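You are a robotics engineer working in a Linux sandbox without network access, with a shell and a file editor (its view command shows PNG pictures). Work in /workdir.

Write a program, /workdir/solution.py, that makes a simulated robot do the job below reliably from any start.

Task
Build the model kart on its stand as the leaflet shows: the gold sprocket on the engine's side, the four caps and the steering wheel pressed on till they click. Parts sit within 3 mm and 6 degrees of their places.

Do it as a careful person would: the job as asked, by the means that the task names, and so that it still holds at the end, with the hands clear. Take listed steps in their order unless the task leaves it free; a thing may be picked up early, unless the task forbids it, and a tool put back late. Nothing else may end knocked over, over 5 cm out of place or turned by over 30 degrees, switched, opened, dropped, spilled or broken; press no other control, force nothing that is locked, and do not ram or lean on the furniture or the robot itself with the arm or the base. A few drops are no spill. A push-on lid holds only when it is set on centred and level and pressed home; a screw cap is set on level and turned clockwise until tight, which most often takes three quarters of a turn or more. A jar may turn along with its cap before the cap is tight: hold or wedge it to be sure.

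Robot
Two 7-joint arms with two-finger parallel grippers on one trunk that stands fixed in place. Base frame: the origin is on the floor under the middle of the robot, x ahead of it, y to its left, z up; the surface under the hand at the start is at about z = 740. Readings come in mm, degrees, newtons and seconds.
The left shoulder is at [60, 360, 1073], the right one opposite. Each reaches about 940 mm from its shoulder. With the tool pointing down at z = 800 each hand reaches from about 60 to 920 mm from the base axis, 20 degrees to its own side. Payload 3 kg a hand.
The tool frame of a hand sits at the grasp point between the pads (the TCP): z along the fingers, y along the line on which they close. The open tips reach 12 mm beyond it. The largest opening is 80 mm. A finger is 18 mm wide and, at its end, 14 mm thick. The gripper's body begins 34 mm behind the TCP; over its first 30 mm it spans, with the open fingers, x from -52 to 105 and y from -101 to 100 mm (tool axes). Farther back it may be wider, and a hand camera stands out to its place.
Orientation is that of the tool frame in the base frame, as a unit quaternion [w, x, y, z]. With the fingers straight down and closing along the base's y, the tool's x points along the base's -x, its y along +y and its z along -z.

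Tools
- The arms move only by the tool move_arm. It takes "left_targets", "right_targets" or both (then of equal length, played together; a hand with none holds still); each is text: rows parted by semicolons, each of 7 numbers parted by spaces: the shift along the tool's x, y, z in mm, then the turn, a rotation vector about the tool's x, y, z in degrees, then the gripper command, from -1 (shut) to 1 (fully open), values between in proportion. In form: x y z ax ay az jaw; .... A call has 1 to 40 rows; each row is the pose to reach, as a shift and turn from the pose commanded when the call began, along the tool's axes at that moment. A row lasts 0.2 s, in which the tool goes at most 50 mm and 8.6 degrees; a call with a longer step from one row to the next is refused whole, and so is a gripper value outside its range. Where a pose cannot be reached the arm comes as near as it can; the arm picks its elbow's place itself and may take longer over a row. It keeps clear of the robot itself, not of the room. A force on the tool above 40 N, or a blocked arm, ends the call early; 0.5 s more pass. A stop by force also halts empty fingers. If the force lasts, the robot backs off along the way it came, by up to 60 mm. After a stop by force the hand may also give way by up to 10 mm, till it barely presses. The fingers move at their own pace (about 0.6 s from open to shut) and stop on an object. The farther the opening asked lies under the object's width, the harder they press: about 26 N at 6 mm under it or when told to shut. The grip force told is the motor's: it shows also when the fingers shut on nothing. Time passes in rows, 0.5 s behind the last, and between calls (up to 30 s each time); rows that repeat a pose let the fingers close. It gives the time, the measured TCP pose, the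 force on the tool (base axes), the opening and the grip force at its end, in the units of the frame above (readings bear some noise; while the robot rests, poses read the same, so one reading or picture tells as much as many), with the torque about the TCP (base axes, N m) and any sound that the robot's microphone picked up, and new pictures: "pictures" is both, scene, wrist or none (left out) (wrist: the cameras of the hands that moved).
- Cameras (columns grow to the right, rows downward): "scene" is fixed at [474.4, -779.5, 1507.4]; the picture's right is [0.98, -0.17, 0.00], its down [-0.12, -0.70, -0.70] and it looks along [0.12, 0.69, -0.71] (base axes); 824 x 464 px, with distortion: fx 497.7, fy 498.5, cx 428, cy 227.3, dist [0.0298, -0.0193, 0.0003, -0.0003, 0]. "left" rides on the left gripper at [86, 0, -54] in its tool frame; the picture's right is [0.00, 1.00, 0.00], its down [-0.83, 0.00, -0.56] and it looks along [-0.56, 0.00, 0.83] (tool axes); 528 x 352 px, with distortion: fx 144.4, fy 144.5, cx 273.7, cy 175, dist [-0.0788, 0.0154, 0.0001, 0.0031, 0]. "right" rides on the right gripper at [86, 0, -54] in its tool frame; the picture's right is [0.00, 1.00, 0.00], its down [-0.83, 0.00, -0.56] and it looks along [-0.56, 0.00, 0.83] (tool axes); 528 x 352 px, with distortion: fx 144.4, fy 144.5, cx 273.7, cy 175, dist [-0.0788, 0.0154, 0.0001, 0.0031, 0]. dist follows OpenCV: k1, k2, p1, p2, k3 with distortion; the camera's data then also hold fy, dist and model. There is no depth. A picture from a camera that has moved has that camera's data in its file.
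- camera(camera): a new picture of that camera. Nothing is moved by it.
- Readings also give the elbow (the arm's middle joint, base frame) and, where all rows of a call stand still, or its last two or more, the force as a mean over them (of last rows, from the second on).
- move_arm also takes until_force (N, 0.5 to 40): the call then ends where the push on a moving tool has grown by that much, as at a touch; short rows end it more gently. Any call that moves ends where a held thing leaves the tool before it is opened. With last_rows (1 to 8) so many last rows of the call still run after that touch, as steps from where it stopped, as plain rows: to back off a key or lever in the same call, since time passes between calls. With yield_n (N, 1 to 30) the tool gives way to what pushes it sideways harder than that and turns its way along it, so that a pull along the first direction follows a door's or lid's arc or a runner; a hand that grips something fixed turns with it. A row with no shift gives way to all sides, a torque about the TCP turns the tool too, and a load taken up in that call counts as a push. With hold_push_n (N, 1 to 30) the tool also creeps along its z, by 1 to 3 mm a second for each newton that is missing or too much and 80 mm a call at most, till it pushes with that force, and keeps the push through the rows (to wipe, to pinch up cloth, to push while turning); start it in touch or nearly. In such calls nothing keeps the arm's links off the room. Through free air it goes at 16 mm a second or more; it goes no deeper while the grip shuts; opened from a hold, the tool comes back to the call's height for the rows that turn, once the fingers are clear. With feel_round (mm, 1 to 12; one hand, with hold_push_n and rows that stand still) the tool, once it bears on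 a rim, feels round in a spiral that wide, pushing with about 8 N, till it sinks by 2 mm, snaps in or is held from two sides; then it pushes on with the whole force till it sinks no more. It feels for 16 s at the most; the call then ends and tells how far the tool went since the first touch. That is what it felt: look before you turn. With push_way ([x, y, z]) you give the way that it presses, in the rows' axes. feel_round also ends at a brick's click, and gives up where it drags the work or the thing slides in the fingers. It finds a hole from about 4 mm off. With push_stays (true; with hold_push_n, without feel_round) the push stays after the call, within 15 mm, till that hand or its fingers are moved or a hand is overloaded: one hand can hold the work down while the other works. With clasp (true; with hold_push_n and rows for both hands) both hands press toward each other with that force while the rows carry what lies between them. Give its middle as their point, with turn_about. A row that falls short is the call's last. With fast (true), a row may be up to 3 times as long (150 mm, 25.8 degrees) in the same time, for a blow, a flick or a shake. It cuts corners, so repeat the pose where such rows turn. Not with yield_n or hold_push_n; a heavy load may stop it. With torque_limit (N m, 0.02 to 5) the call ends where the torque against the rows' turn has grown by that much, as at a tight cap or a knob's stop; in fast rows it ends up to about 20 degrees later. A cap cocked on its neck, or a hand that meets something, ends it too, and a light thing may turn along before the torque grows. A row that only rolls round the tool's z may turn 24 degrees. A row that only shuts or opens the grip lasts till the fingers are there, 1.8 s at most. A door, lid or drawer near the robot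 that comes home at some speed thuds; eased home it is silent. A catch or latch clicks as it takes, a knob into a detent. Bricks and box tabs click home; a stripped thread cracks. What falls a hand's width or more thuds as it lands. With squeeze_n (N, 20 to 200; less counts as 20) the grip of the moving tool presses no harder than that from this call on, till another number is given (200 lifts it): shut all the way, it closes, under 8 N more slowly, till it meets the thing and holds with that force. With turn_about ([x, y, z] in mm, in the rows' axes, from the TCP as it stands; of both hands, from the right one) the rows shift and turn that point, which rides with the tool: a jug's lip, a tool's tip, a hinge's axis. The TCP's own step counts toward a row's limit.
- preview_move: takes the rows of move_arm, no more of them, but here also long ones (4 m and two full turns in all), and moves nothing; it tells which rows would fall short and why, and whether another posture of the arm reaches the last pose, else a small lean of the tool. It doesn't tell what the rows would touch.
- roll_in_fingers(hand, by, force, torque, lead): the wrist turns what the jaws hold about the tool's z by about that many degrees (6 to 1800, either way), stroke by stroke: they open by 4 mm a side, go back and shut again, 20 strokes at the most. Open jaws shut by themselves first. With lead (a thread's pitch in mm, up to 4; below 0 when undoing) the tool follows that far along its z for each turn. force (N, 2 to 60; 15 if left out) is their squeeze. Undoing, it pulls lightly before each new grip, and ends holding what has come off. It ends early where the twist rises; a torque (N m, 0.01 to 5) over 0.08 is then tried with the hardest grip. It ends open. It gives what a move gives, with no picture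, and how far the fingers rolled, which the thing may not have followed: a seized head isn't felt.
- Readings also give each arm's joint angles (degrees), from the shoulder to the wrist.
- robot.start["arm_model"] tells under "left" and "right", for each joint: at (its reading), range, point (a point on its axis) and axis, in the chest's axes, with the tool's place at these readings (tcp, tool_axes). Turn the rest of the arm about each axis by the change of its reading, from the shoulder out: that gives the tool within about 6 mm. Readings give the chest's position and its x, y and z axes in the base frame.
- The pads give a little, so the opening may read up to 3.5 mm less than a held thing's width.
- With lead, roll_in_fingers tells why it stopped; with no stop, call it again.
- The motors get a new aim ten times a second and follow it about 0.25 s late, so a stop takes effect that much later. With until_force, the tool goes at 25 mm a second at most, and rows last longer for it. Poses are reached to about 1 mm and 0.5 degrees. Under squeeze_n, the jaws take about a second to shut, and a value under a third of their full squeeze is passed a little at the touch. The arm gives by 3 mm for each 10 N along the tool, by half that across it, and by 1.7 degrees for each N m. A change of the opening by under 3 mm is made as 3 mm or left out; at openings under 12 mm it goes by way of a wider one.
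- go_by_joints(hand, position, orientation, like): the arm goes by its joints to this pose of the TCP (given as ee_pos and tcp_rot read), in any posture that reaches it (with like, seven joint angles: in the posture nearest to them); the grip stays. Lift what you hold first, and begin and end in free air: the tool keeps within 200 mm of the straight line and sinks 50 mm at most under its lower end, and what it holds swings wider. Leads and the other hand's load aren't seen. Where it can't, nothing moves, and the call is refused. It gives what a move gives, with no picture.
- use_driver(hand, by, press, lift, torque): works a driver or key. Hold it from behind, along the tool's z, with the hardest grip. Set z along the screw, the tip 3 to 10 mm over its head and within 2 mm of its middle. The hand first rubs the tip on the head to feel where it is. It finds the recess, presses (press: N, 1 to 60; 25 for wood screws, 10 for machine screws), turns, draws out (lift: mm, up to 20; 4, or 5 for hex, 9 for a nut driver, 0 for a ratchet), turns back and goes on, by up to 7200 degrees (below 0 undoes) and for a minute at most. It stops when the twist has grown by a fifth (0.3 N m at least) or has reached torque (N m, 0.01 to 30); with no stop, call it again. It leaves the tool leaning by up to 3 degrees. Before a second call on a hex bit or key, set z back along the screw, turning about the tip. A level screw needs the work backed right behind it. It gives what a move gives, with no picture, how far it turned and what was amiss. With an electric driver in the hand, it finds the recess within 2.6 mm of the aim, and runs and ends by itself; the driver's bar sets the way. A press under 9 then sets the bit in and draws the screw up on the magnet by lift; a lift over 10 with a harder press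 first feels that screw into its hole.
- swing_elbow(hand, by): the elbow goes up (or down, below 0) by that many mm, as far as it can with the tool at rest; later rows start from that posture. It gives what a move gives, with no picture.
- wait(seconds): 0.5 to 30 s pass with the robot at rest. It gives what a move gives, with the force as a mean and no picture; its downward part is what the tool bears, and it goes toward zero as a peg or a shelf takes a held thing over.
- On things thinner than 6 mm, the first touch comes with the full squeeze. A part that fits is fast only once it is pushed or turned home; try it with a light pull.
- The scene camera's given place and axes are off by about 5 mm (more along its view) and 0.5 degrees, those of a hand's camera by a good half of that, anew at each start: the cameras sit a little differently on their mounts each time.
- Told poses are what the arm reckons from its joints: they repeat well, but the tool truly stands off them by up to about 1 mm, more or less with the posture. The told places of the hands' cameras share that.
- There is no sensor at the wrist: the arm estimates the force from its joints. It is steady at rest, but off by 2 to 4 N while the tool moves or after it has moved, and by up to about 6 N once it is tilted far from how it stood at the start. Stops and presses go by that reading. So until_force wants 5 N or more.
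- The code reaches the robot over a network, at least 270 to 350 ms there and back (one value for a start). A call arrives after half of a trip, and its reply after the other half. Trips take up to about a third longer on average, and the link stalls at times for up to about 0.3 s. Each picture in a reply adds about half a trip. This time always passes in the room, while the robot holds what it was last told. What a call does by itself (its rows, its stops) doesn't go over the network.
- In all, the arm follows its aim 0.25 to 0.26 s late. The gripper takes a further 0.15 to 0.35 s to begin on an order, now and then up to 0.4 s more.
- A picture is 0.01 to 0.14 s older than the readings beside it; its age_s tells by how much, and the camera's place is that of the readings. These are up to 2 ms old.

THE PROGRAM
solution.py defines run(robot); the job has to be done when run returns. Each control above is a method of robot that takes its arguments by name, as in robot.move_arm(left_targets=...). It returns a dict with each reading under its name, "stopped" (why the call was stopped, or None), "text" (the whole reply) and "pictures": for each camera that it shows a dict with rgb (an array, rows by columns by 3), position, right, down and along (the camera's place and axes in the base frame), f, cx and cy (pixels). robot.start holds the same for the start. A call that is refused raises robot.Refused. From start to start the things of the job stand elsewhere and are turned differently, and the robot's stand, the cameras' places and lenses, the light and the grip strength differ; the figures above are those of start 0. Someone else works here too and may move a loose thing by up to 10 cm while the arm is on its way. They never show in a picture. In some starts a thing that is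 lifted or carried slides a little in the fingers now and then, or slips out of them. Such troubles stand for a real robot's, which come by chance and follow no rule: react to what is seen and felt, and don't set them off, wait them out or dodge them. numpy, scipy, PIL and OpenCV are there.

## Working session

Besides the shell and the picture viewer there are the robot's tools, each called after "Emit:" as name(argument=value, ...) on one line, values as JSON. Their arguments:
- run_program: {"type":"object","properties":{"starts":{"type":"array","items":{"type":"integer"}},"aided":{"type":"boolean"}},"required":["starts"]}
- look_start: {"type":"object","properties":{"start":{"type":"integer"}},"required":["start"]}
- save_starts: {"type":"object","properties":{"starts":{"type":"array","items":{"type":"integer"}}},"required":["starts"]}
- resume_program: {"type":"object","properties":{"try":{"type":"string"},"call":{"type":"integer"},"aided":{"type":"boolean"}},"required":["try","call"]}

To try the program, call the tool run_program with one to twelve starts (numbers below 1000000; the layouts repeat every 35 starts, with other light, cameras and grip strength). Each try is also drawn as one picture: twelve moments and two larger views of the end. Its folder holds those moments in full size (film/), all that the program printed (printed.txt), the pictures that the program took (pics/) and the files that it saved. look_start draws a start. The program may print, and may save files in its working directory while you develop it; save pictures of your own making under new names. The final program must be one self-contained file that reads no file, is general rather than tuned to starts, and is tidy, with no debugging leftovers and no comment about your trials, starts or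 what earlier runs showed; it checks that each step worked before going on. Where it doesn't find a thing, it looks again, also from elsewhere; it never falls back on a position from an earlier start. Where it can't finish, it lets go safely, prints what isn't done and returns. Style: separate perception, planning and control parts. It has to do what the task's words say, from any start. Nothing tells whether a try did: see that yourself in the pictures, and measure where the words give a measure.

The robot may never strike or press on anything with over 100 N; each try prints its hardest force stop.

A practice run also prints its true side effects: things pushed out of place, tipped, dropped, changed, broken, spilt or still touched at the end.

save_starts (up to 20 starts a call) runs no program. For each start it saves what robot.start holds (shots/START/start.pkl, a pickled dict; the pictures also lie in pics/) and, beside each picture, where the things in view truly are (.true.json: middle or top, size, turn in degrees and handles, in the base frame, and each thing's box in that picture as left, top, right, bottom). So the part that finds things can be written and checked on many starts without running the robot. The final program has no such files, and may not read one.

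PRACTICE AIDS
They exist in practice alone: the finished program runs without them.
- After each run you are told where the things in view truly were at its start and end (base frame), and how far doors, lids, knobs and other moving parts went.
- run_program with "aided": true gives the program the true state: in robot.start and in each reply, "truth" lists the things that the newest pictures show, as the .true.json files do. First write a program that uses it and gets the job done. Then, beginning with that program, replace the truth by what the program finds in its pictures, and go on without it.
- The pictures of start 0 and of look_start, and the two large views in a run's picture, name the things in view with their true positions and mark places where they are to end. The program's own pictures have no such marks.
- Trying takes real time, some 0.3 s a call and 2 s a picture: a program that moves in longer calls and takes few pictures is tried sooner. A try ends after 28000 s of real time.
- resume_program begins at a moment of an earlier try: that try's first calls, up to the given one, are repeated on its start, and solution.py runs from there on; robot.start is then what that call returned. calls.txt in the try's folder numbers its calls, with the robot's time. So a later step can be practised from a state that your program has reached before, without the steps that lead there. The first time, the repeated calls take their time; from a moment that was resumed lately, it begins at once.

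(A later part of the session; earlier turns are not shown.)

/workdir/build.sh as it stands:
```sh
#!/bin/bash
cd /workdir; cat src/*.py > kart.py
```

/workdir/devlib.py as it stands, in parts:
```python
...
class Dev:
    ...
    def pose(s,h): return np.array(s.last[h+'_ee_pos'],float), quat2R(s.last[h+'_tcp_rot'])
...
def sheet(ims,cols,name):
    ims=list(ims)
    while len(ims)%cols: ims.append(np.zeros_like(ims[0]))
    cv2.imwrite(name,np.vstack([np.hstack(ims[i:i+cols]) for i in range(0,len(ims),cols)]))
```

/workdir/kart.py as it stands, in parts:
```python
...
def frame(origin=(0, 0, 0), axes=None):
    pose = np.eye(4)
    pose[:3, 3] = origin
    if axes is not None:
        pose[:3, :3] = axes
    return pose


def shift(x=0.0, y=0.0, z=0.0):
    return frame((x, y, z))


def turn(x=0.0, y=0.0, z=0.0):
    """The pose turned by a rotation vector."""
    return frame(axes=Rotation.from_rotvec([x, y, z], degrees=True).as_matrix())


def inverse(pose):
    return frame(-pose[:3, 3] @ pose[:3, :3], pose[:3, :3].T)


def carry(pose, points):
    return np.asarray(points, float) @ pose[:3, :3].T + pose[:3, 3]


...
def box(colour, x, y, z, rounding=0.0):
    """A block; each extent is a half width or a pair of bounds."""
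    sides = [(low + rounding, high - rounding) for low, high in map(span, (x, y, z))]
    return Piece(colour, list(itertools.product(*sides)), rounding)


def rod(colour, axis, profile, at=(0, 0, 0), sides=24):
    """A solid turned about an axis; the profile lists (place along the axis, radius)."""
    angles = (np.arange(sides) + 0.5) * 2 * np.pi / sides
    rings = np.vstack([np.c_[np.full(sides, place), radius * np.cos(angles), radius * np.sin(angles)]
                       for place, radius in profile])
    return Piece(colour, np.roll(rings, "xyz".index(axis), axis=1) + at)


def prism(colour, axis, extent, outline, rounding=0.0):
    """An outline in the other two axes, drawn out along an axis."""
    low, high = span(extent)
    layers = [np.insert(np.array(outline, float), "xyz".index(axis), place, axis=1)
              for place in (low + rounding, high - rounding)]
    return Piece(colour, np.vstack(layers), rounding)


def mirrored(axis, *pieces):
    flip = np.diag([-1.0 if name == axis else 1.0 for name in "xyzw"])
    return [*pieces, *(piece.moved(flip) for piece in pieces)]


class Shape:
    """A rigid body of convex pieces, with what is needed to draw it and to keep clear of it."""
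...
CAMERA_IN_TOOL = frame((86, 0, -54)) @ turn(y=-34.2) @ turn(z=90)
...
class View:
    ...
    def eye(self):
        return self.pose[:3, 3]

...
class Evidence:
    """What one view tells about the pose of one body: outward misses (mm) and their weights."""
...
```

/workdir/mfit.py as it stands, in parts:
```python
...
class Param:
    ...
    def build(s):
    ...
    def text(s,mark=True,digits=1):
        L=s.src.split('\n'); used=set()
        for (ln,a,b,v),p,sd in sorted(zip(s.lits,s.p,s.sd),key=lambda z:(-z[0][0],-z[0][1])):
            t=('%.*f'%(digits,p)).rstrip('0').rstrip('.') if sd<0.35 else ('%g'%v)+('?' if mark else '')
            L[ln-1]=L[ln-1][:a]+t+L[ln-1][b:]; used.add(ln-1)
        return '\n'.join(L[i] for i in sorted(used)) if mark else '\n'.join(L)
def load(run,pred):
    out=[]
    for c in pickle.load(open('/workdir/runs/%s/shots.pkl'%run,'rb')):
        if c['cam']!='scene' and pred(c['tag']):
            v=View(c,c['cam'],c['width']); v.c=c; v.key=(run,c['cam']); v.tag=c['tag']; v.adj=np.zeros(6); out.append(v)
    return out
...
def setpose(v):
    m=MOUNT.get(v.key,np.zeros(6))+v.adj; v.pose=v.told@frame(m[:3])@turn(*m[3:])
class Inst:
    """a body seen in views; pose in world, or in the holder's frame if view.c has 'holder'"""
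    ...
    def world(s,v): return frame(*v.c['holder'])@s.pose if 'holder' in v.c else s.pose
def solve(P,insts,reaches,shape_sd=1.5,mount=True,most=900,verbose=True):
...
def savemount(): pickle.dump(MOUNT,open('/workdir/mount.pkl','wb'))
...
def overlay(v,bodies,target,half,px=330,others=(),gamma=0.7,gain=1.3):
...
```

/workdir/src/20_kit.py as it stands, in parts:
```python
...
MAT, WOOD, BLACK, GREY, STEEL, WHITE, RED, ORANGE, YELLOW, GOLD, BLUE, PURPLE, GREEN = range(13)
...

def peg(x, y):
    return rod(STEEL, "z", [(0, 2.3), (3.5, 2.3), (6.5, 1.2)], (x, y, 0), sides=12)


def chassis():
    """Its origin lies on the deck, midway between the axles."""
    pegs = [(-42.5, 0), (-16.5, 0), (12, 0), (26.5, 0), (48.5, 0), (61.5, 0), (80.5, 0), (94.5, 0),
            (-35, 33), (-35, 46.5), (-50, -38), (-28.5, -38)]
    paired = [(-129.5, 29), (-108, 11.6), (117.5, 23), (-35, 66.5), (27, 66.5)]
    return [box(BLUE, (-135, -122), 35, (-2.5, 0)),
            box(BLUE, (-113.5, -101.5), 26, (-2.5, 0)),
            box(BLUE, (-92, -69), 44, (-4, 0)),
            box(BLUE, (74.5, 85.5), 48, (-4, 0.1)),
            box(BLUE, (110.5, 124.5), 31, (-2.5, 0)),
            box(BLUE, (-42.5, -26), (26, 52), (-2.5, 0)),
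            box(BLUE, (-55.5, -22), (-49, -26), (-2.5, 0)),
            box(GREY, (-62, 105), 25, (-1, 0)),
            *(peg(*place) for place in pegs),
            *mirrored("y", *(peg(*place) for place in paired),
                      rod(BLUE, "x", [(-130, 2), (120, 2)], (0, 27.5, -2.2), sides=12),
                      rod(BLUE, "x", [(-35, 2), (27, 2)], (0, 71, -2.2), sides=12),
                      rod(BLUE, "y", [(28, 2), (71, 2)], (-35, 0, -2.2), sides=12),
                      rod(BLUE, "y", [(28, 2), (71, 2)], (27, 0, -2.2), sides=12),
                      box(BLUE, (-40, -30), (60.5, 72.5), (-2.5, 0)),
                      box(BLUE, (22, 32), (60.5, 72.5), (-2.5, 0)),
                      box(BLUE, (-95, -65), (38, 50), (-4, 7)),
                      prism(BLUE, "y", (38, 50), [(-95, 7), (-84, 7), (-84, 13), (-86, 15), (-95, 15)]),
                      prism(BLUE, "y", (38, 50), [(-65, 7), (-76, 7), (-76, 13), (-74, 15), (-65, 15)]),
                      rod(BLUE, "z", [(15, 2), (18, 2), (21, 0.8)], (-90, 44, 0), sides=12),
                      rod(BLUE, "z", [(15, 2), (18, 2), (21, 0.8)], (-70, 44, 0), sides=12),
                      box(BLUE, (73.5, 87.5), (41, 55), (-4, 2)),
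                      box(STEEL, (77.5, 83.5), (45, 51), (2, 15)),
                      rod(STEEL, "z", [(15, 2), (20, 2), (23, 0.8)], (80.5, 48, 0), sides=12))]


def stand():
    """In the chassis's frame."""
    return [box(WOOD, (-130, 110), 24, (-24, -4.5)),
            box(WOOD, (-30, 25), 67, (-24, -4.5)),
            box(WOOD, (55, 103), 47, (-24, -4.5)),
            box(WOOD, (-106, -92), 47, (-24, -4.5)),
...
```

View /workdir/v/a.png

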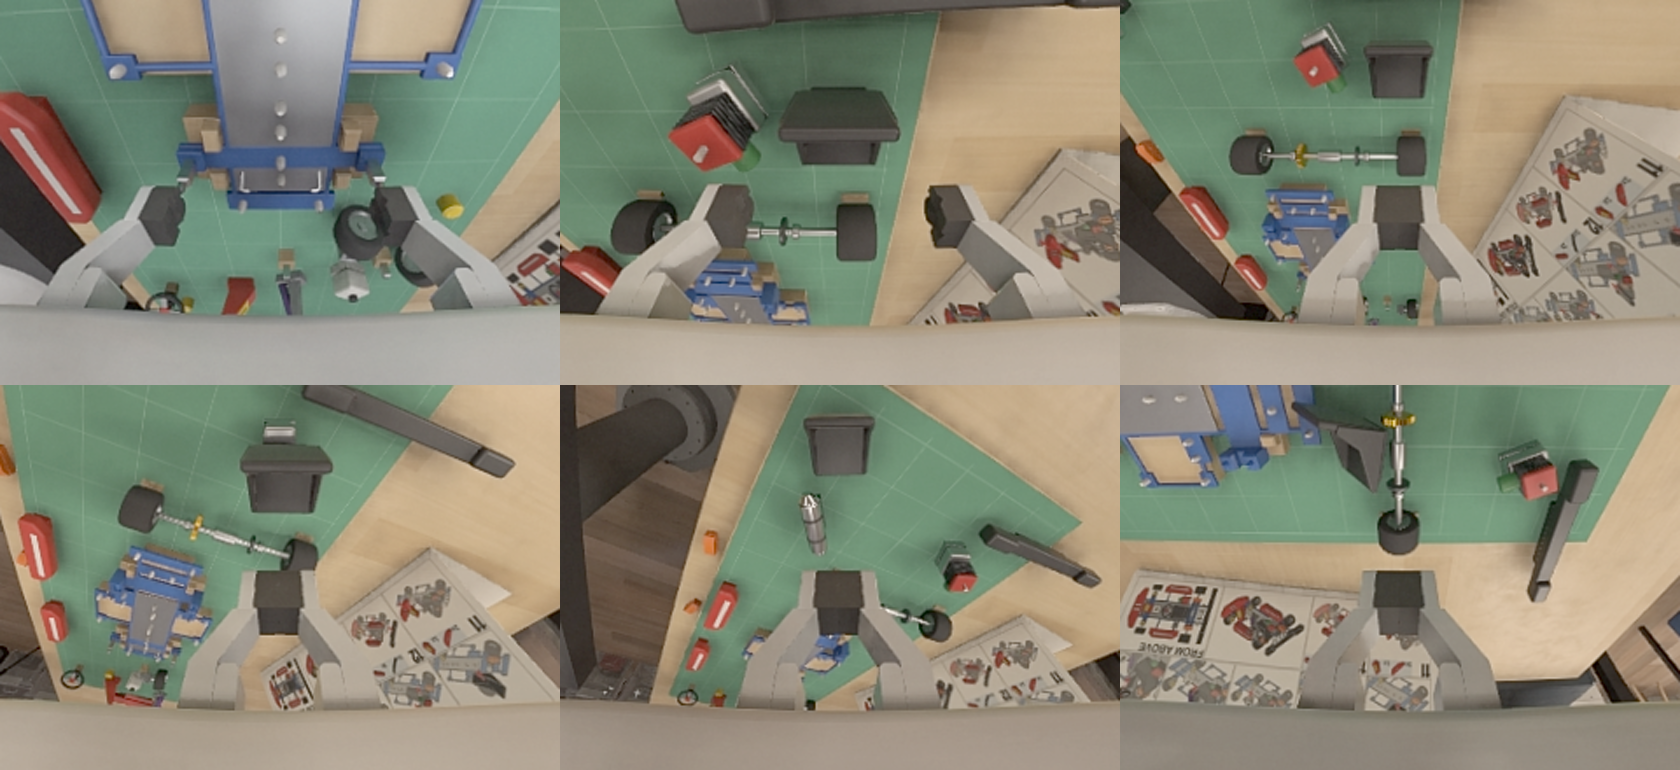

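```bash
cd /workdir && cp src/20_kit.py kit_guess.py && cat >> src/20_kit.py <<'E'
def finger():
    """In the tool's axes, from the middle of its pad's face."""
    return [box(BLACK, 8.7, (0, 7.5), (-5.5, 12.2)),
            prism(WHITE, "x", 8.8, [(7.5, 12.2), (11, 12.2), (14, -5.5), (7.5, -5.5)]),
            prism(WHITE, "x", 9.5, [(5, -5.5), (14, -5.5), (26, -22), (13, -22)]),
            prism(WHITE, "x", 10.5, [(13, -22), (26, -22), (26.4, -40), (11, -40)])]


E
./build.sh
cat > fit_parts.py <<'E'
from mfit import *
FING=Shape(finger()); PALM=Shape([box(WHITE,32,101,(-125,-34))])
def fingers(tool,w): return [(FING,tool@turn(z=a)@shift(y=w/2)) for a in (0,180)]
TN=dict(pod='side pod',cap='axle cap',wheel='kart front wheel',tank='kart fuel tank',column='steering column',panel='number panel',kcap='kingpin cap',radiator='kart radiator',nose='nose cone',engine='kart engine',silencer='kart silencer',seat='kart seat',bumper='kart rear bumper',axle='kart rear axle',steer='steering wheel')
FN=dict(pod='side_pod',cap='axle_cap',wheel='front_wheel',tank='fuel_tank',column='steering_column',panel='number_panel',kcap='kingpin_cap',radiator='radiator',nose='nose_cone',engine='engine',silencer='silencer',seat='seat',bumper='rear_bumper',axle='rear_axle',steer='steering_wheel')
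HELD=dict(pod='007_start23',cap='007_start23',wheel='007_start23',tank='007_start23',column='007_start23',panel='007_start23',kcap='007_start23',radiator='007_start25',nose='007_start25',engine='008_start22',silencer='008_start22',seat='008_start22',steer='008_start25',bumper='008_start25',axle='008_start25')
def own(v): return fingers(v.pose@inverse(CAMERA_IN_TOOL),v.opening)
def score(sh,I,pose,reach=2):
    old=I.pose; I.pose=pose; s=[]
    for v in I.views:
        setpose(v); e=Evidence(v,sh,I.world(v),I.others(v),reach,150)
        if len(e.misses): s.append(np.average(e.agreement,weights=e.outline.length+1e-9))
    I.pose=old; return np.mean(s)
def from_truth(sh,t,extra=0): 
    R=turn(z=t['yaw']+extra); return shift(*t['centre'])@R@shift(*-sh.centre)
def truth_near(views,name,xy):
    T=[t for v in views for t in v.c['truth'] or [] if t['name']==name]
    T=[t for t in T if np.hypot(*(np.array(t['centre'][:2])-xy))<30]
    return T[0] if T else None
try: POSES=pickle.load(open('poses.pkl','rb'))
except Exception: POSES={}
def instances(n,P):
    P.build(); sh=P.shape; out=[]
    run,tag={'steer':('008_start25','t_steer'),'axle':('008_start23','t_axle')}.get(n,('006_start27',n))
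    V=load(run,lambda t:t==tag) if n!='cap' else []
    if V:
        xy=np.mean([v.eye[:2] for v in V],0); T=[t for v in V for t in v.c['truth'] or [] if t['name']==TN[n]]
        if n=='kcap': t=dict(centre=(312,-378,756),yaw=0)
        elif n=='steer': t=dict(centre=(521,-315,773),yaw=0)
        else: t=min(T,key=lambda t:np.hypot(*(t['centre'][:2]-xy)))
        I=Inst(from_truth(sh,t),V,own,sd=(3,3,3,8 if n=='nose' else 2,8 if n=='nose' else 2,4)); I.name=n+'_t'; out.append(I)
    V=load(HELD[n],lambda t:t==n); pre=load(HELD[n],lambda t:t in(n+'_pre',n+'_held')); G=frame(*V[0].c['grasp']); w=pre[1].opening
    t=truth_near(pre,TN[n],G[:2,3]) or dict(centre=(*G[:2,3],756 if n=='kcap' else 773),yaw=0)
    def oth(v,w=w): H=frame(*v.c['holder']); return own(v)+fingers(H,w)+[(PALM,H)]
    I=Inst(inverse(G)@from_truth(sh,t),V,oth,sd=(4,4,4,8,8,8),jit=(.6,.15)); I.name=n+'_h'; out.append(I)
    for I in out:
        if I.name in POSES: I.pose=POSES[I.name][0]; I.p0=I.pose
        if I.name in POSES:
            for v,a in zip(I.views,POSES[I.name][1]): v.adj=a
    return out
def keep(Is):
    for I in Is: POSES[I.name]=(I.pose,[v.adj for v in I.views])
    pickle.dump(POSES,open('poses.pkl','wb'))
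def pics(P,Is,px=230,sel=None):
    ims=[]
    for I in Is:
        for k in (sel or range(len(I.views))):
            v=I.views[min(k,len(I.views)-1)]; setpose(v); W=I.world(v); ims.append(overlay(v,[(P.shape,W)],carry(W,P.shape.centre),P.shape.radius*1.15,px,I.others(v)))
    return ims
if __name__=='__main__':
    ims=[]
    for n in sys.argv[2:]:
        P=Param([FN[n]],FN[n]+'()'); Is=instances(n,P); print(n)
        if 'p' in sys.argv[1]: solve(P,Is,[7,7,6,5,4,4,3,3,2,2],shape_sd=1e-3,mount=False,most=300)
        if 's' in sys.argv[1]: solve(P,Is,[3,3,2,2,2,1.5,1.5,1.5],shape_sd=1.,mount=False,most=500); print(P.text())
        keep(Is); ims+=pics(P,Is,230,range(7))
    sheet(ims,7,'v/a.png')
E
python - <<'E'
import pickle
m=pickle.load(open('/workdir/mount.pkl','rb')); del m[('008_start23','left')]; pickle.dump(m,open('/workdir/mount.pkl','wb'))
E
time python fit_parts.py p pod tank engine
```

```text
pod
agree 0.52 jit [0.47 0.43 0.52 0.04 0.05 0.02]
  pose [300.6  67.9 749.9] [ -5.    5.  -89.8]
  pose [-0.6 -2.  19.3] [ 1.000e-01  1.798e+02 -1.900e+00]
tank
agree 0.39 jit [0.26 0.57 0.39 0.05 0.04 0.01]
  pose [ 509.6 -261.4  750.5] [ -2.2  -1.6 143.4]
  pose [ 0.6  0.1 20.6] [  -0.2 -179.5    0.5]
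engine
agree 0.34 jit [0.34 0.24 0.26 0.04 0.04 0.01]
  pose [503.2 310.3 753. ] [ 1.000e-01 -1.400e+00 -1.196e+02]
  pose [ 6.2 -0.1 37.1] [  -0.  -178.4   -0.4]
real	0m2.486s
user	0m2.966s
sys	0m0.292s
```

View /workdir/v/a.png

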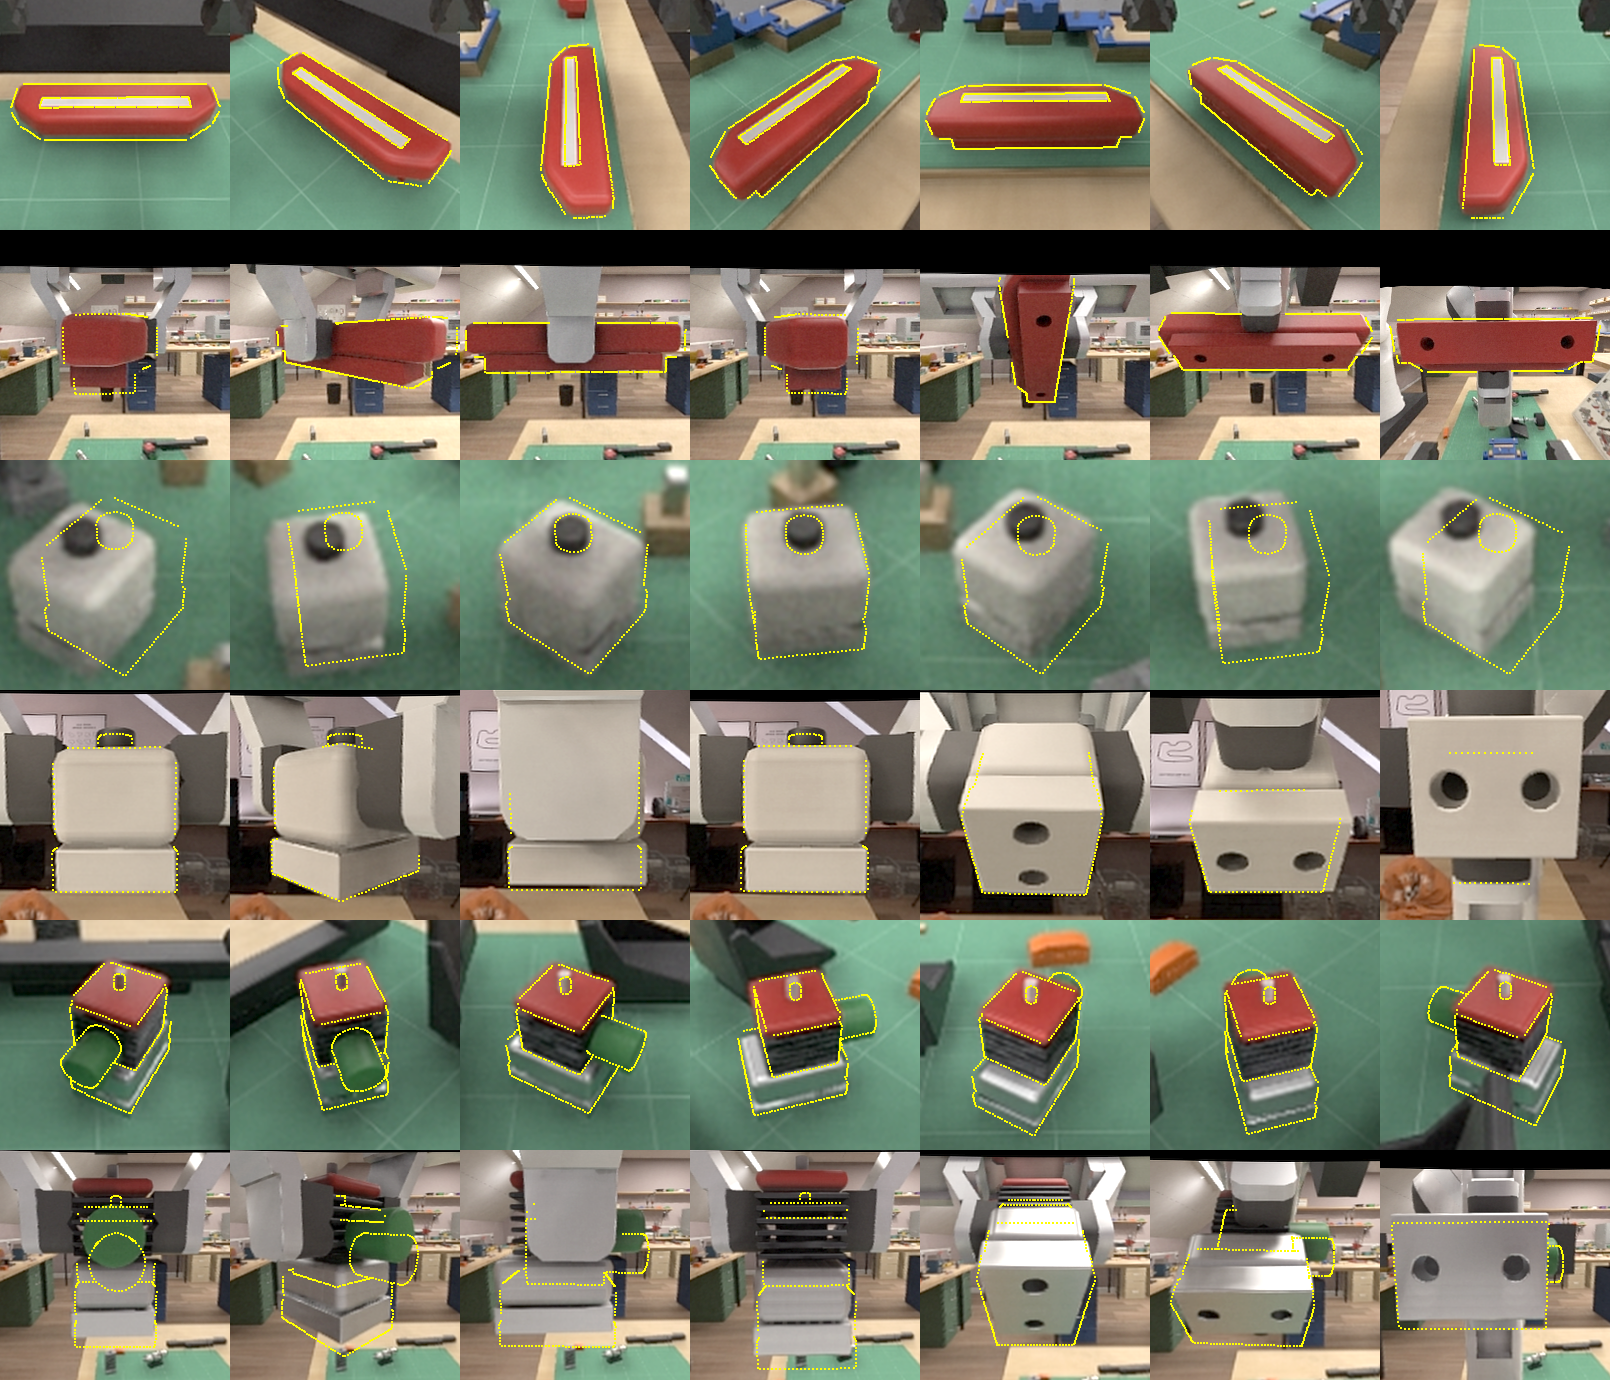

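```bash
cd /workdir && rm -f poses.pkl && python - <<'E'
import re
s=open('src/20_kit.py').read()
a=s.index('def peg('); b=s.index('def finger(')
s=s[:a]+'''def peg(x, y):
    return rod(STEEL, "z", [(0, 2.4), (4.2, 2.4), (7, 1.2)], (x, y, 0), sides=12)


def chassis():
    """Its origin lies on the deck, midway between the axles."""
    pegs = [(-43.3, 0), (-17.3, 0), (13.6, 0), (27.6, 0), (46.5, 0), (60.5, 0), (81.3, 0), (95.4, 0),
            (-33.3, 33.9), (-33.3, 47.8), (-49.3, -39.8), (-29.4, -39.8)]
    paired = [(-131, 30), (-109.1, 12), (119.3, 23.9), (-35, 67), (27, 67)]
    return [box(BLUE, (-139, -123.3), 37, (-2, 0)),
            box(BLUE, (-116.7, -101.6), 29.4, (-2, 0)),
            box(BLUE, (-93.7, -66.5), 44, (-2, 0)),
            box(BLUE, (72.6, 88.3), 48, (-2, 0.1)),
            box(BLUE, (111.4, 126.9), 33.6, (-2, 0)),
            box(BLUE, (-41.9, -24.6), (26.7, 53.5), (-2, 0)),
            box(BLUE, (-57, -21.7), (-52.5, -26.7), (-2, 0)),
            box(GREY, (-63.9, 108), 26.5, (-1, 0)),
            *(peg(*place) for place in pegs),
            *mirrored("y", *(peg(*place) for place in paired),
                      rod(BLUE, "x", [(-130, 2), (120, 2)], (0, 28.2, -2), sides=12),
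                      rod(BLUE, "x", [(-35, 2), (27, 2)], (0, 71.5, -2), sides=12),
                      rod(BLUE, "y", [(28, 2), (71, 2)], (-35, 0, -2), sides=12),
                      rod(BLUE, "y", [(28, 2), (71, 2)], (27, 0, -2), sides=12),
                      box(BLUE, (-40.5, -29.5), (61.5, 73.5), (-2, 0)),
                      box(BLUE, (21.5, 32.5), (61.5, 73.5), (-2, 0)),
                      box(BLUE, (-95, -65), (40, 52), (-3, 8)),
                      prism(BLUE, "y", (40, 52), [(-95, 8), (-84, 8), (-84, 13), (-86, 17), (-95, 17)]),
                      prism(BLUE, "y", (40, 52), [(-65, 8), (-76, 8), (-76, 13), (-74, 17), (-65, 17)]),
                      rod(BLUE, "z", [(17, 2), (19.5, 2), (22.3, 1)], (-90, 46, 0), sides=12),
                      rod(BLUE, "z", [(17, 2), (19.5, 2), (22.3, 1)], (-70, 46, 0), sides=12),
                      box(BLUE, (73.4, 87.7), (41, 55), (-4, 3.6)),
                      box(STEEL, (77.4, 83.4), (45, 51), (3.6, 16)),
                      rod(STEEL, "z", [(16, 2.2), (20, 2.2), (23.7, 1.2)], (80.4, 48, 0), sides=12))]


def stand():
    """In the chassis's frame."""
    return [box(WOOD, (-134, 122), 28, (-17, -4)),
            box(WOOD, (-34, 26), 68, (-17, -4)),
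            box(WOOD, (57, 103), 49.5, (-17, -4)),
            box(WOOD, (-107, -85), 49.5, (-17, -4)),
            *mirrored("y", box(WOOD, (59, 71.5), (30.4, 38.6), (-4, 4.4)),
                      box(WOOD, (89, 101), (30.4, 38.6), (-4, 4.4)),
                      box(WOOD, (-106, -94), (30.4, 38.6), (-4, 4.4)))]


'''+s[b:]
open('src/20_kit.py','w').write(s)
E
./build.sh
cat > fit_ch.py <<'E'
from fit_parts import *
A=load('006_start27',lambda t:t.startswith('ch_'))
P=Param(['chassis','peg','stand'],'chassis()+stand()')
I=[Inst(shift(444.3,-15.3,767.4)@turn(z=-90),A,own,sd=(5,5,5,.1,.1,5))]
solve(P,I,[3,2,2,2],shape_sd=1e-3)
solve(P,I,[3,2,2,2,1.5,1.5,1.5,1.5],shape_sd=1.5,most=1500)
print(P.text()); savemount(); open('fitted.txt','w').write(P.text(False))
ims=[]
for i,x,h in ((1,(-100,0,0),62),(5,(-90,0,0),62),(9,(-10,30,0),62),(16,(90,0,0),55),(20,(90,0,0),55),(12,(-20,-43,0),50)):
    ims.append(overlay(A[i],[(P.shape,I[0].pose)],carry(I[0].pose,x),h,560,own(A[i]))[60:500])
sheet(ims,3,'v/a.png')
E
python fit_ch.py
```

```text
agree 0.55 jit [0.19 0.11 0.18 0.05 0.04 0.04]
  pose [444.4 -15.3 767. ] [  0.    0.2 -90. ]
{('006_start27', 'left'): [0.76, -0.7, -0.4, 0.14, 0.29, 0.05]}
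agree 0.65 jit [0.1  0.1  0.15 0.03 0.04 0.03]
  pose [444.4 -15.2 767.1] [ -0.   0. -90.]
{('006_start27', 'left'): [0.82, -0.7, -0.78, 0.08, 0.27, 0.05]}
    return rod(STEEL, "z", [(0, 2.4), (4.5, 2.5), (7.3, 1.2)], (x, y, 0), sides=12)
    pegs = [(-43.2, 0), (-17.3, 0), (13.7, 0), (27.7, 0), (46.6, 0), (60.7, 0), (81.6, 0), (95.8, 0),
            (-33.3, 34), (-33.3, 48), (-49.3, -39.9), (-29.3, -39.9)]
    paired = [(-130.7, 30.3), (-109.3, 12), (119.7, 24), (-35.4, 66.4), (26.9, 67.2)]
    return [box(BLUE, (-139.8, -123.8), 39.2, (-1.8, 0)),
            box(BLUE, (-117, -101.8), 29.5, (-0.4, 0)),
            box(BLUE, (-93.9, -66.6), 44?, (-0.3, 0)),
            box(BLUE, (72.8, 88.6), 48?, (-3.6, -0.2)),
            box(BLUE, (111.8, 127.3), 33.7, (-0.3, 0)),
            box(BLUE, (-41.9, -24.3), (26.7, 53.7), (-3.4, 0)),
            box(BLUE, (-57, -21.7), (-52.6, -26.7), (-0.3, 0)),
            box(GREY, (-64.3, 108.3), 26.6, (-1, 0)),
                      rod(BLUE, "x", [(-130?, 1.6), (120?, 1.7)], (0, 28.2, -1.5), sides=12),
                      rod(BLUE, "x", [(-35?, 1.6), (27?, 1.5)], (0, 72.7, -3.6), sides=12),
                      rod(BLUE, "y", [(28?, 2?), (71?, 2.3)], (-34.7, 0, -4.1), sides=12),
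                      rod(BLUE, "y", [(28?, 2), (71?, 2)], (27.6, 0, -1.9), sides=12),
                      box(BLUE, (-39.5, -28.9), (62.1, 73.6), (-1.8, 0)),
                      box(BLUE, (21.9, 33.4), (63.1, 73.4), (-3.6, 0)),
                      box(BLUE, (-95.3, -65.5), (40, 52), (-2.5, 9.9)),
                      prism(BLUE, "y", (40, 51.9), [(-95.2, 8?), (-84?, 8?), (-83.5, 13?), (-86?, 17.2), (-95.2, 17.3)]),
                      prism(BLUE, "y", (40, 51.9), [(-65.3, 8?), (-76?, 8?), (-77.1, 14.8), (-74.8, 17.2), (-65.2, 17.2)]),
                      rod(BLUE, "z", [(17?, 2?), (19.5?, 2.1), (22.2, 1)], (-90.3, 46, 0), sides=12),
                      rod(BLUE, "z", [(17?, 2?), (19.5?, 2?), (22.4, 1.3)], (-70, 45.7, 0), sides=12),
                      box(BLUE, (73.3, 88.1), (41.1, 54.9), (-4.1, 3.6)),
                      box(STEEL, (77.7, 83.7), (45, 51), (4.1, 17.3)),
                      rod(STEEL, "z", [(16?, 2.2?), (20?, 2.5), (24.4, 1.3)], (80.8, 48, 0), sides=12))]
    return [box(WOOD, (-134?, 120.7), 27.7, (-17?, -4?)),
            box(WOOD, (-34.5, 25.9), 68.3, (-16.5, -3)),
            box(WOOD, (56.9, 102.3), 49.7, (-17.7, -4.2)),
            box(WOOD, (-107, -85?), 49.6, (-17?, -4.2)),
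            *mirrored("y", box(WOOD, (58.9, 71.8), (30.5, 38.8), (-4?, 4.6)),
                      box(WOOD, (89.5, 101.2), (30.6, 38.6), (-4?, 4.8)),
                      box(WOOD, (-106, -94.1), (30.5, 38.4), (-4?, 4.7)))]
```

View /workdir/v/a.png

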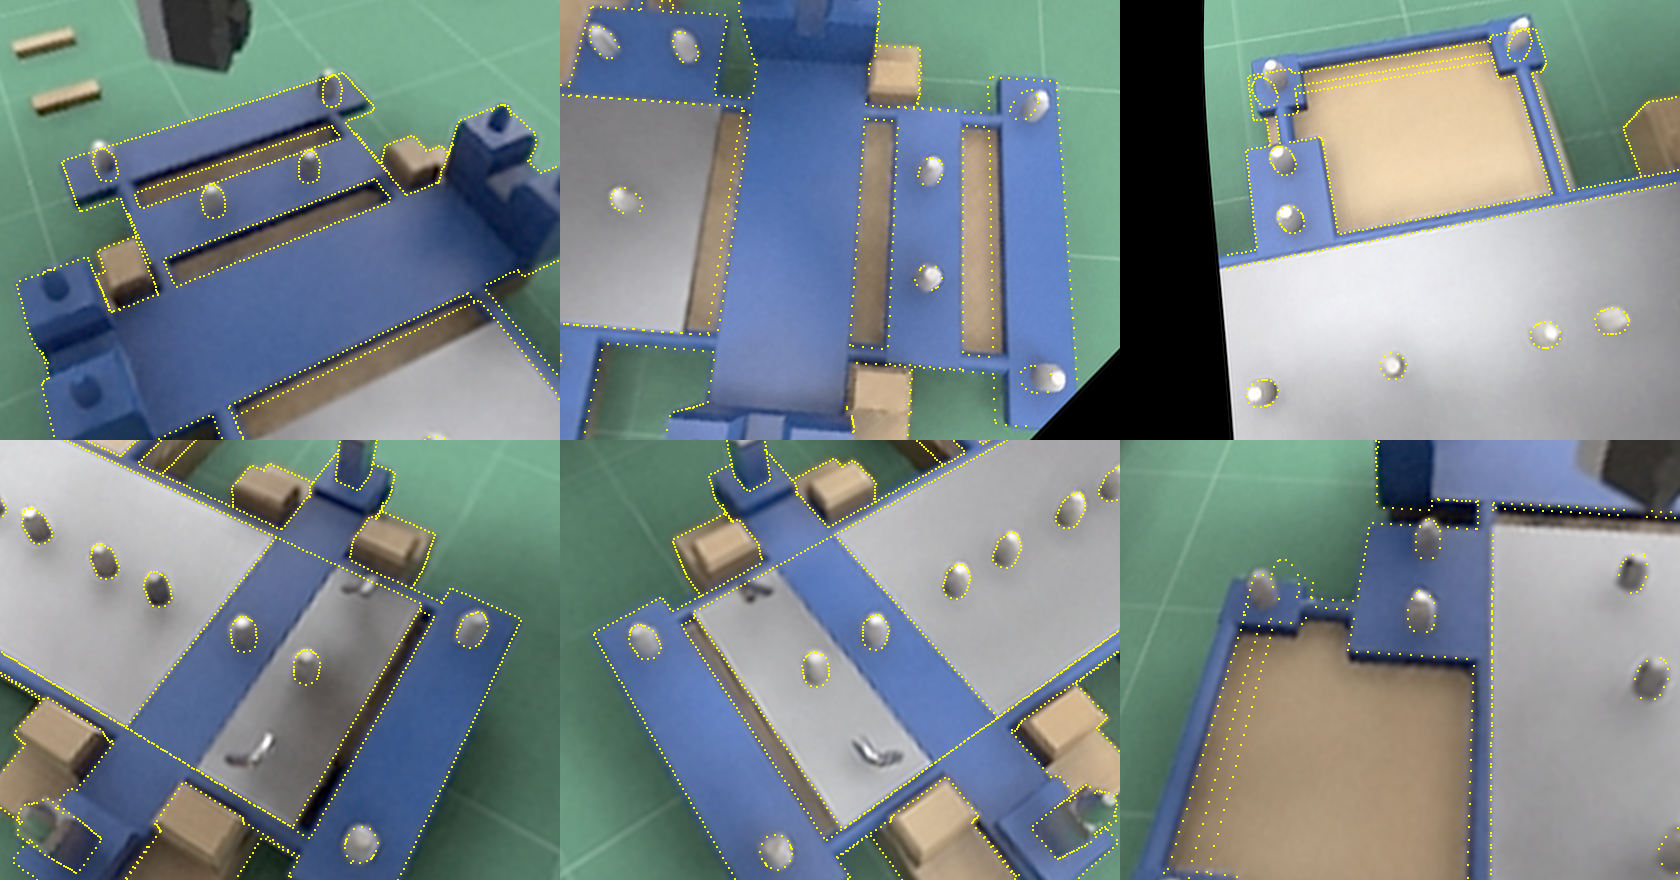

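```bash
cd /workdir && python - <<'E'
s=open('src/20_kit.py').read()
a=s.index('def peg('); b=s.index('def finger(')
s=s[:a]+'''def peg(x, y):
    return rod(STEEL, "z", [(0, 2.5), (4.3, 2.5), (7.2, 1.2)], (x, y, 0), sides=12)


def chassis():
    """Its origin lies on the deck."""
    pegs = [(-44, 0), (-18, 0), (13, 0), (27, 0), (46, 0), (60, 0), (81, 0), (95, 0),
            (-34, 34), (-34, 48), (-50, -40), (-30, -40)]
    paired = [(-134, 30), (-110, 12), (119, 24), (-33, 70), (27, 70)]
    return [box(BLUE, (-140.5, -127.5), 39, (-3, 0)),
            box(BLUE, (-117.6, -102.4), 29.5, (-3, 0)),
            box(BLUE, (-94.6, -67.4), 44, (-3, 0)),
            box(BLUE, (72, 88), 48, (-3, 0.1)),
            box(BLUE, (111.3, 126.7), 33.7, (-3, 0)),
            box(BLUE, (-42.7, -25.3), (26.7, 53.7), (-3, 0)),
            box(BLUE, (-57.7, -22.3), (-52.6, -26.7), (-3, 0)),
            box(GREY, (-62, 107.6), 26.6, (-1, 0)),
            *(peg(*place) for place in pegs),
            *mirrored("y", *(peg(*place) for place in paired),
                      rod(BLUE, "x", [(-130, 2), (120, 2)], (0, 28, -2), sides=12),
                      rod(BLUE, "x", [(-33, 2), (27, 2)], (0, 74, -2), sides=12),
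                      rod(BLUE, "y", [(28, 2), (71, 2)], (-33, 0, -2), sides=12),
                      rod(BLUE, "y", [(28, 2), (71, 2)], (27, 0, -2), sides=12),
                      box(BLUE, (-38.7, -27.3), (63, 76), (-3, 0)),
                      box(BLUE, (21.3, 32.7), (63, 76), (-3, 0)),
                      box(BLUE, (-96, -66), (40, 52), (-3, 8)),
                      prism(BLUE, "y", (40, 52), [(-96, 8), (-85, 8), (-85, 14), (-86.5, 17), (-96, 17)]),
                      prism(BLUE, "y", (40, 52), [(-66, 8), (-77, 8), (-77, 14), (-75.5, 17), (-66, 17)]),
                      rod(BLUE, "z", [(17, 2), (19.5, 2), (22.3, 1)], (-91, 46, 0), sides=12),
                      rod(BLUE, "z", [(17, 2), (19.5, 2), (22.3, 1)], (-71, 46, 0), sides=12),
                      box(BLUE, (73, 87), (41, 55), (-4, 4)),
                      box(STEEL, (77, 83), (45, 51), (4, 17.3)),
                      rod(STEEL, "z", [(17.3, 2.3), (20.5, 2.3), (24.4, 1.2)], (80, 48, 0), sides=12))]


def stand():
    """In the chassis's frame."""
    return [box(WOOD, (-135, 120), 28, (-17, -4)),
            box(WOOD, (-35, 25), 68.3, (-17, -4)),
            box(WOOD, (56.2, 101.6), 49.7, (-17, -4)),
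            box(WOOD, (-107.7, -85), 49.7, (-17, -4)),
            *mirrored("y", box(WOOD, (58.2, 71), (30.5, 38.6), (-4, 4.7)),
                      box(WOOD, (88.8, 100.5), (30.5, 38.6), (-4, 4.7)),
                      box(WOOD, (-106.7, -94.8), (30.5, 38.6), (-4, 4.7)))]


'''+s[b:]
open('src/20_kit.py','w').write(s)
E
./build.sh; sed -i 's/444.3,-15.3,767.4/444.4,-15.9,767.1/' fit_ch.py; python fit_ch.py | head -26
cat > fit_fing.py <<'E'
from fit_parts import *
class FI(Inst):
    def world(s,v): return v.tool@turn(z=s.a)@shift(y=v.opening/2)@s.pose
A=load('006_start27',lambda t:t in('pod','cap','seat','engine','silencer','radiator','bumper'))[::2]
P=Param(['finger'],'finger()'); Is=[]
for a in (0,180):
    I=FI(np.eye(4),A,sd=[1e-3]*6,jit=(1e-3,1e-3)); I.a=a; Is.append(I)
solve(P,Is,[3,3,2,2,2,1.5,1.5],shape_sd=1.5,mount=False); print(P.text())
ims=[overlay(v,[(P.shape,I.world(v)) for I in Is],carry(Is[k%2].world(v),(0,12,-10)),32,400) for k,v in enumerate(A[4:12:2]+A[5:13:2])][:4]
sheet(ims,4,'v/a.png')
E
python fit_fing.py
```

```text
agree 0.60 jit [0.11 0.11 0.17 0.03 0.03 0.03]
  pose [444.4 -15.9 766.9] [ -0.    0.1 -90. ]
{('006_start27', 'left'): [0.82, -0.71, -0.73, 0.09, 0.28, 0.05]}
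agree 0.67 jit [0.09 0.1  0.16 0.03 0.05 0.03]
  pose [444.4 -15.9 766.8] [  0.   0. -90.]
{('006_start27', 'left'): [0.79, -0.66, -0.78, 0.12, 0.29, 0.05]}
    return rod(STEEL, "z", [(0, 2.4), (4.5, 2.6), (7.4, 1.2)], (x, y, 0), sides=12)
    pegs = [(-44, 0), (-18, 0), (13, 0), (27, 0), (46, 0), (60, 0), (81, 0), (95, 0),
            (-34, 34), (-34.1, 48), (-50.1, -40), (-30.1, -39.9)]
    paired = [(-133.9, 30), (-110, 12), (119, 24), (-33, 70), (26.9, 70)]
    return [box(BLUE, (-140.7, -128.2), 39.9, (-4.3, 0)),
            box(BLUE, (-117.8, -102.6), 29.6, (-3.9, 0)),
            box(BLUE, (-94.9, -67.2), 44?, (-3.4, 0)),
            box(BLUE, (72.1, 87.9), 48?, (-3.5, -0.1)),
            box(BLUE, (111.1, 126.8), 33.8, (-3.1, 0)),
            box(BLUE, (-42.7, -25.1), (26.7, 53.8), (-3.4, 0)),
            box(BLUE, (-57.8, -22.1), (-52.7, -26.7), (-3.5, 0)),
            box(GREY, (-59.7, 107.7), 26.7, (-0.7, 0)),
                      rod(BLUE, "x", [(-130?, 1.7), (120?, 1.7)], (0, 28.3, -1.5), sides=12),
                      rod(BLUE, "x", [(-33?, 1.1), (27?, 1.3)], (0, 73.2, -0.3), sides=12),
                      rod(BLUE, "y", [(28?, 1.8), (71?, 2.1)], (-33, 0, -1.8), sides=12),
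                      rod(BLUE, "y", [(28?, 2), (71?, 2)], (26.9, 0, -1.8), sides=12),
                      box(BLUE, (-38.8, -27.1), (63.2, 77.7), (-3.5, 0)),
                      box(BLUE, (21.1, 32.8), (63.1, 77.7), (-3.4, 0)),
                      box(BLUE, (-95.9, -66.3), (40, 52.1), (-2.5, 10.1)),
                      prism(BLUE, "y", (40, 52), [(-96, 8?), (-85?, 8?), (-84.1, 14?), (-86.5?, 17.3), (-95.9, 17.3)]),
agree 0.67 jit [0. 0. 0. 0. 0. 0.]
  pose [ 0.  0. -0.] [ 0. -0.  0.]
  pose [ 0. -0.  0.] [ 0. -0.  0.]
    return [box(BLACK, 8, (0, 9.8), (-4.8, 11.6)),
            prism(WHITE, "x", 8.1, [(7.5?, 11.4), (14.6, 11.3), (14.9, -5.5?), (7.9, -5.5?)]),
            prism(WHITE, "x", 9.9, [(6, -6.8), (14.9, -5.3), (26, -21.8), (12.9, -22?)]),
            prism(WHITE, "x", 9.3, [(13?, -22?), (26.2, -22?), (26.4?, -40?), (11?, -40?)])]
```

View /workdir/v/a.png

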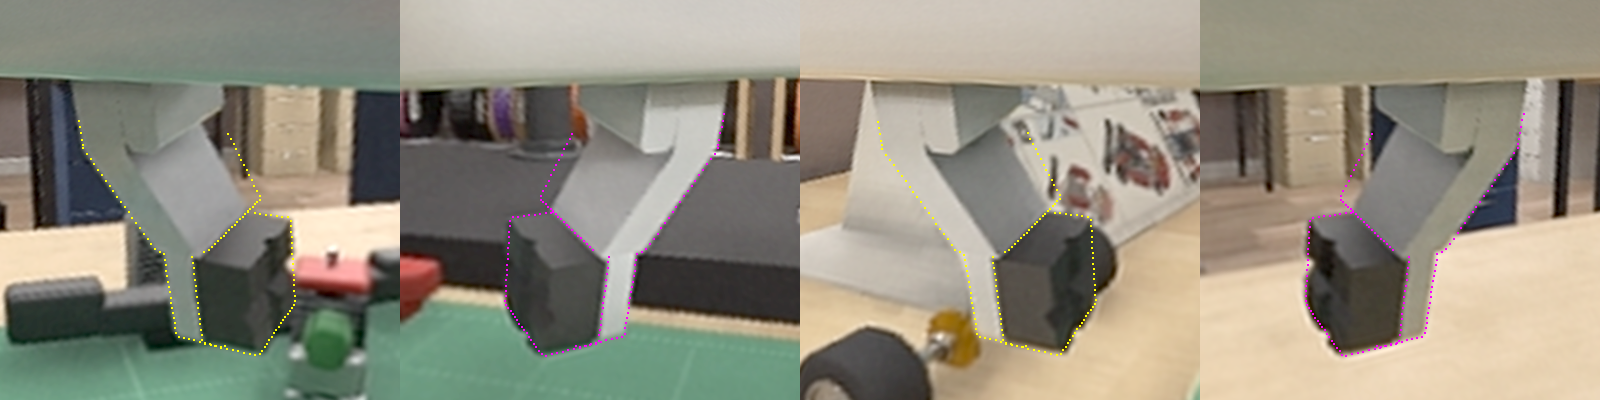

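```bash
cd /workdir && python - <<'E'
s=open('src/20_kit.py').read()
a=s.index('def finger(')
s=s[:a]+'''def finger():
    """In the tool's axes, from the middle of its pad's face."""
    return [box(BLACK, 8.4, (0, 9.8), (-4.8, 11.8)),
            prism(WHITE, "x", 8.4, [(9.8, 11.6), (14.6, 11.6), (14.9, -5.5), (9.8, -5.5)]),
            prism(WHITE, "x", 9, [(9.8, -5.2), (14.9, -5.2), (26, -21.8), (19.5, -21.8)]),
            prism(WHITE, "x", 10, [(13, -22), (26, -22), (26.4, -40), (11, -40)])]


'''
s=s.replace('box(BLUE, (-140.5, -127.5), 39, (-3, 0))','box(BLUE, (-141, -127), 40, (-3.5, 0))').replace('box(GREY, (-62, 107.6)','box(GREY, (-58, 107.7)').replace('(0, 74, -2)','(0, 76, -2)').replace('(63, 76), (-3, 0)','(63.1, 77.7), (-3.5, 0)').replace('(-3, 0))','(-3.5, 0))')
open('src/20_kit.py','w').write(s)
E
./build.sh; python fit_fing.py; python fit_ch.py | sed -n '5,40p' | cut -c1-130
```

```text
agree 0.73 jit [0. 0. 0. 0. 0. 0.]
  pose [0. 0. 0.] [ 0. -0. -0.]
  pose [ 0. -0. -0.] [ 0. -0. -0.]
    return [box(BLACK, 8, (0, 9.8), (-4.8, 11.6)),
            prism(WHITE, "x", 8, [(9.8?, 11.6), (14.7, 11.3), (15, -5.5?), (7.9, -5.5?)]),
            prism(WHITE, "x", 9.6, [(8.3, -4.5), (15.2, -5.3), (26.2, -21.6), (17.6, -22.8)]),
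            prism(WHITE, "x", 9.3, [(13?, -22?), (26.1, -22?), (26.4?, -40?), (11?, -40?)])]
  pose [444.4 -15.8 766.9] [ -0.   0. -90.]
{('006_start27', 'left'): [0.8, -0.66, -0.83, 0.1, 0.28, 0.05]}
    return rod(STEEL, "z", [(0, 2.4), (4.6, 2.5), (7.4, 1.1)], (x, y, 0), sides=12)
    pegs = [(-44, 0), (-18, 0), (13, 0), (27, 0), (46, 0), (60, 0), (81.1, 0), (95.1, 0),
            (-34, 34), (-34, 48), (-50.1, -40), (-30.1, -40)]
    paired = [(-133.9, 30), (-110, 12), (119, 24), (-33, 70), (27, 70)]
    return [box(BLUE, (-140.6, -126.9), 39.8, (-3.4, 0)),
            box(BLUE, (-117.7, -102.6), 29.6, (-3.9, 0)),
            box(BLUE, (-94.8, -67.1), 44?, (-3.5, 0)),
            box(BLUE, (72.2, 88), 48?, (-3.5, -0.1)),
            box(BLUE, (111.2, 126.8), 33.8, (-3.3, 0)),
            box(BLUE, (-42.6, -25.1), (26.7, 53.8), (-3.5, 0)),
            box(BLUE, (-57.8, -22), (-52.7, -26.7), (-3.6, 0)),
            box(GREY, (-59.6, 107.8), 26.7, (-0.8, 0)),
                      rod(BLUE, "x", [(-131.6, 1.7), (120?, 1.7)], (0, 28.3, -1.5), sides=12),
                      rod(BLUE, "x", [(-33?, 2), (27?, 2)], (0, 75.9, -1.7), sides=12),
                      rod(BLUE, "y", [(28?, 2.1), (71?, 2)], (-32.9, 0, -1.7), sides=12),
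                      rod(BLUE, "y", [(28?, 2), (71?, 2)], (27, 0, -1.9), sides=12),
                      box(BLUE, (-38.8, -27.1), (63.1, 77.8), (-3.4, 0)),
                      box(BLUE, (21.2, 32.8), (63.2, 77.8), (-3.4, 0)),
                      box(BLUE, (-95.9, -66.3), (40, 52.1), (-2.6, 10)),
                      prism(BLUE, "y", (40, 52), [(-96, 8?), (-85?, 8?), (-84.2, 14?), (-86.5?, 17.3), (-95.9, 17.3)]),
                      prism(BLUE, "y", (40, 52), [(-66, 8?), (-77?, 8?), (-77?, 14?), (-75.7, 17.3), (-65.9, 17.4)]),
                      rod(BLUE, "z", [(17?, 2?), (19.5?, 2.1), (22.2, 1.2)], (-90.9, 46.1, 0), sides=12),
                      rod(BLUE, "z", [(17?, 2?), (19.5?, 2?), (22.4, 1.2)], (-70.8, 45.7, 0), sides=12),
                      box(BLUE, (72.7, 87.5), (41.2, 55), (-4, 3.6)),
                      box(STEEL, (77.1, 83.1), (45, 51), (4.2, 17.4)),
                      rod(STEEL, "z", [(17.3?, 2.6), (20.5?, 2.1), (25.1, 1)], (80.2, 48, 0), sides=12))]
    return [box(WOOD, (-135?, 120?), 27.5, (-17?, -4?)),
            box(WOOD, (-35.2, 25.5), 68.5, (-16.2, -3.2)),
            box(WOOD, (56.2, 101.8), 49.8, (-17.6, -4.2)),
            box(WOOD, (-107.7, -85?), 49.7, (-17?, -4.1)),
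            *mirrored("y", box(WOOD, (58.3, 71.2), (30.5, 38.9), (-4?, 4.6)),
                      box(WOOD, (88.9, 100.6), (30.6, 38.7), (-4?, 4.8)),
                      box(WOOD, (-106.7, -95.9), (30.5, 38.5), (-4?, 4.8)))]
```

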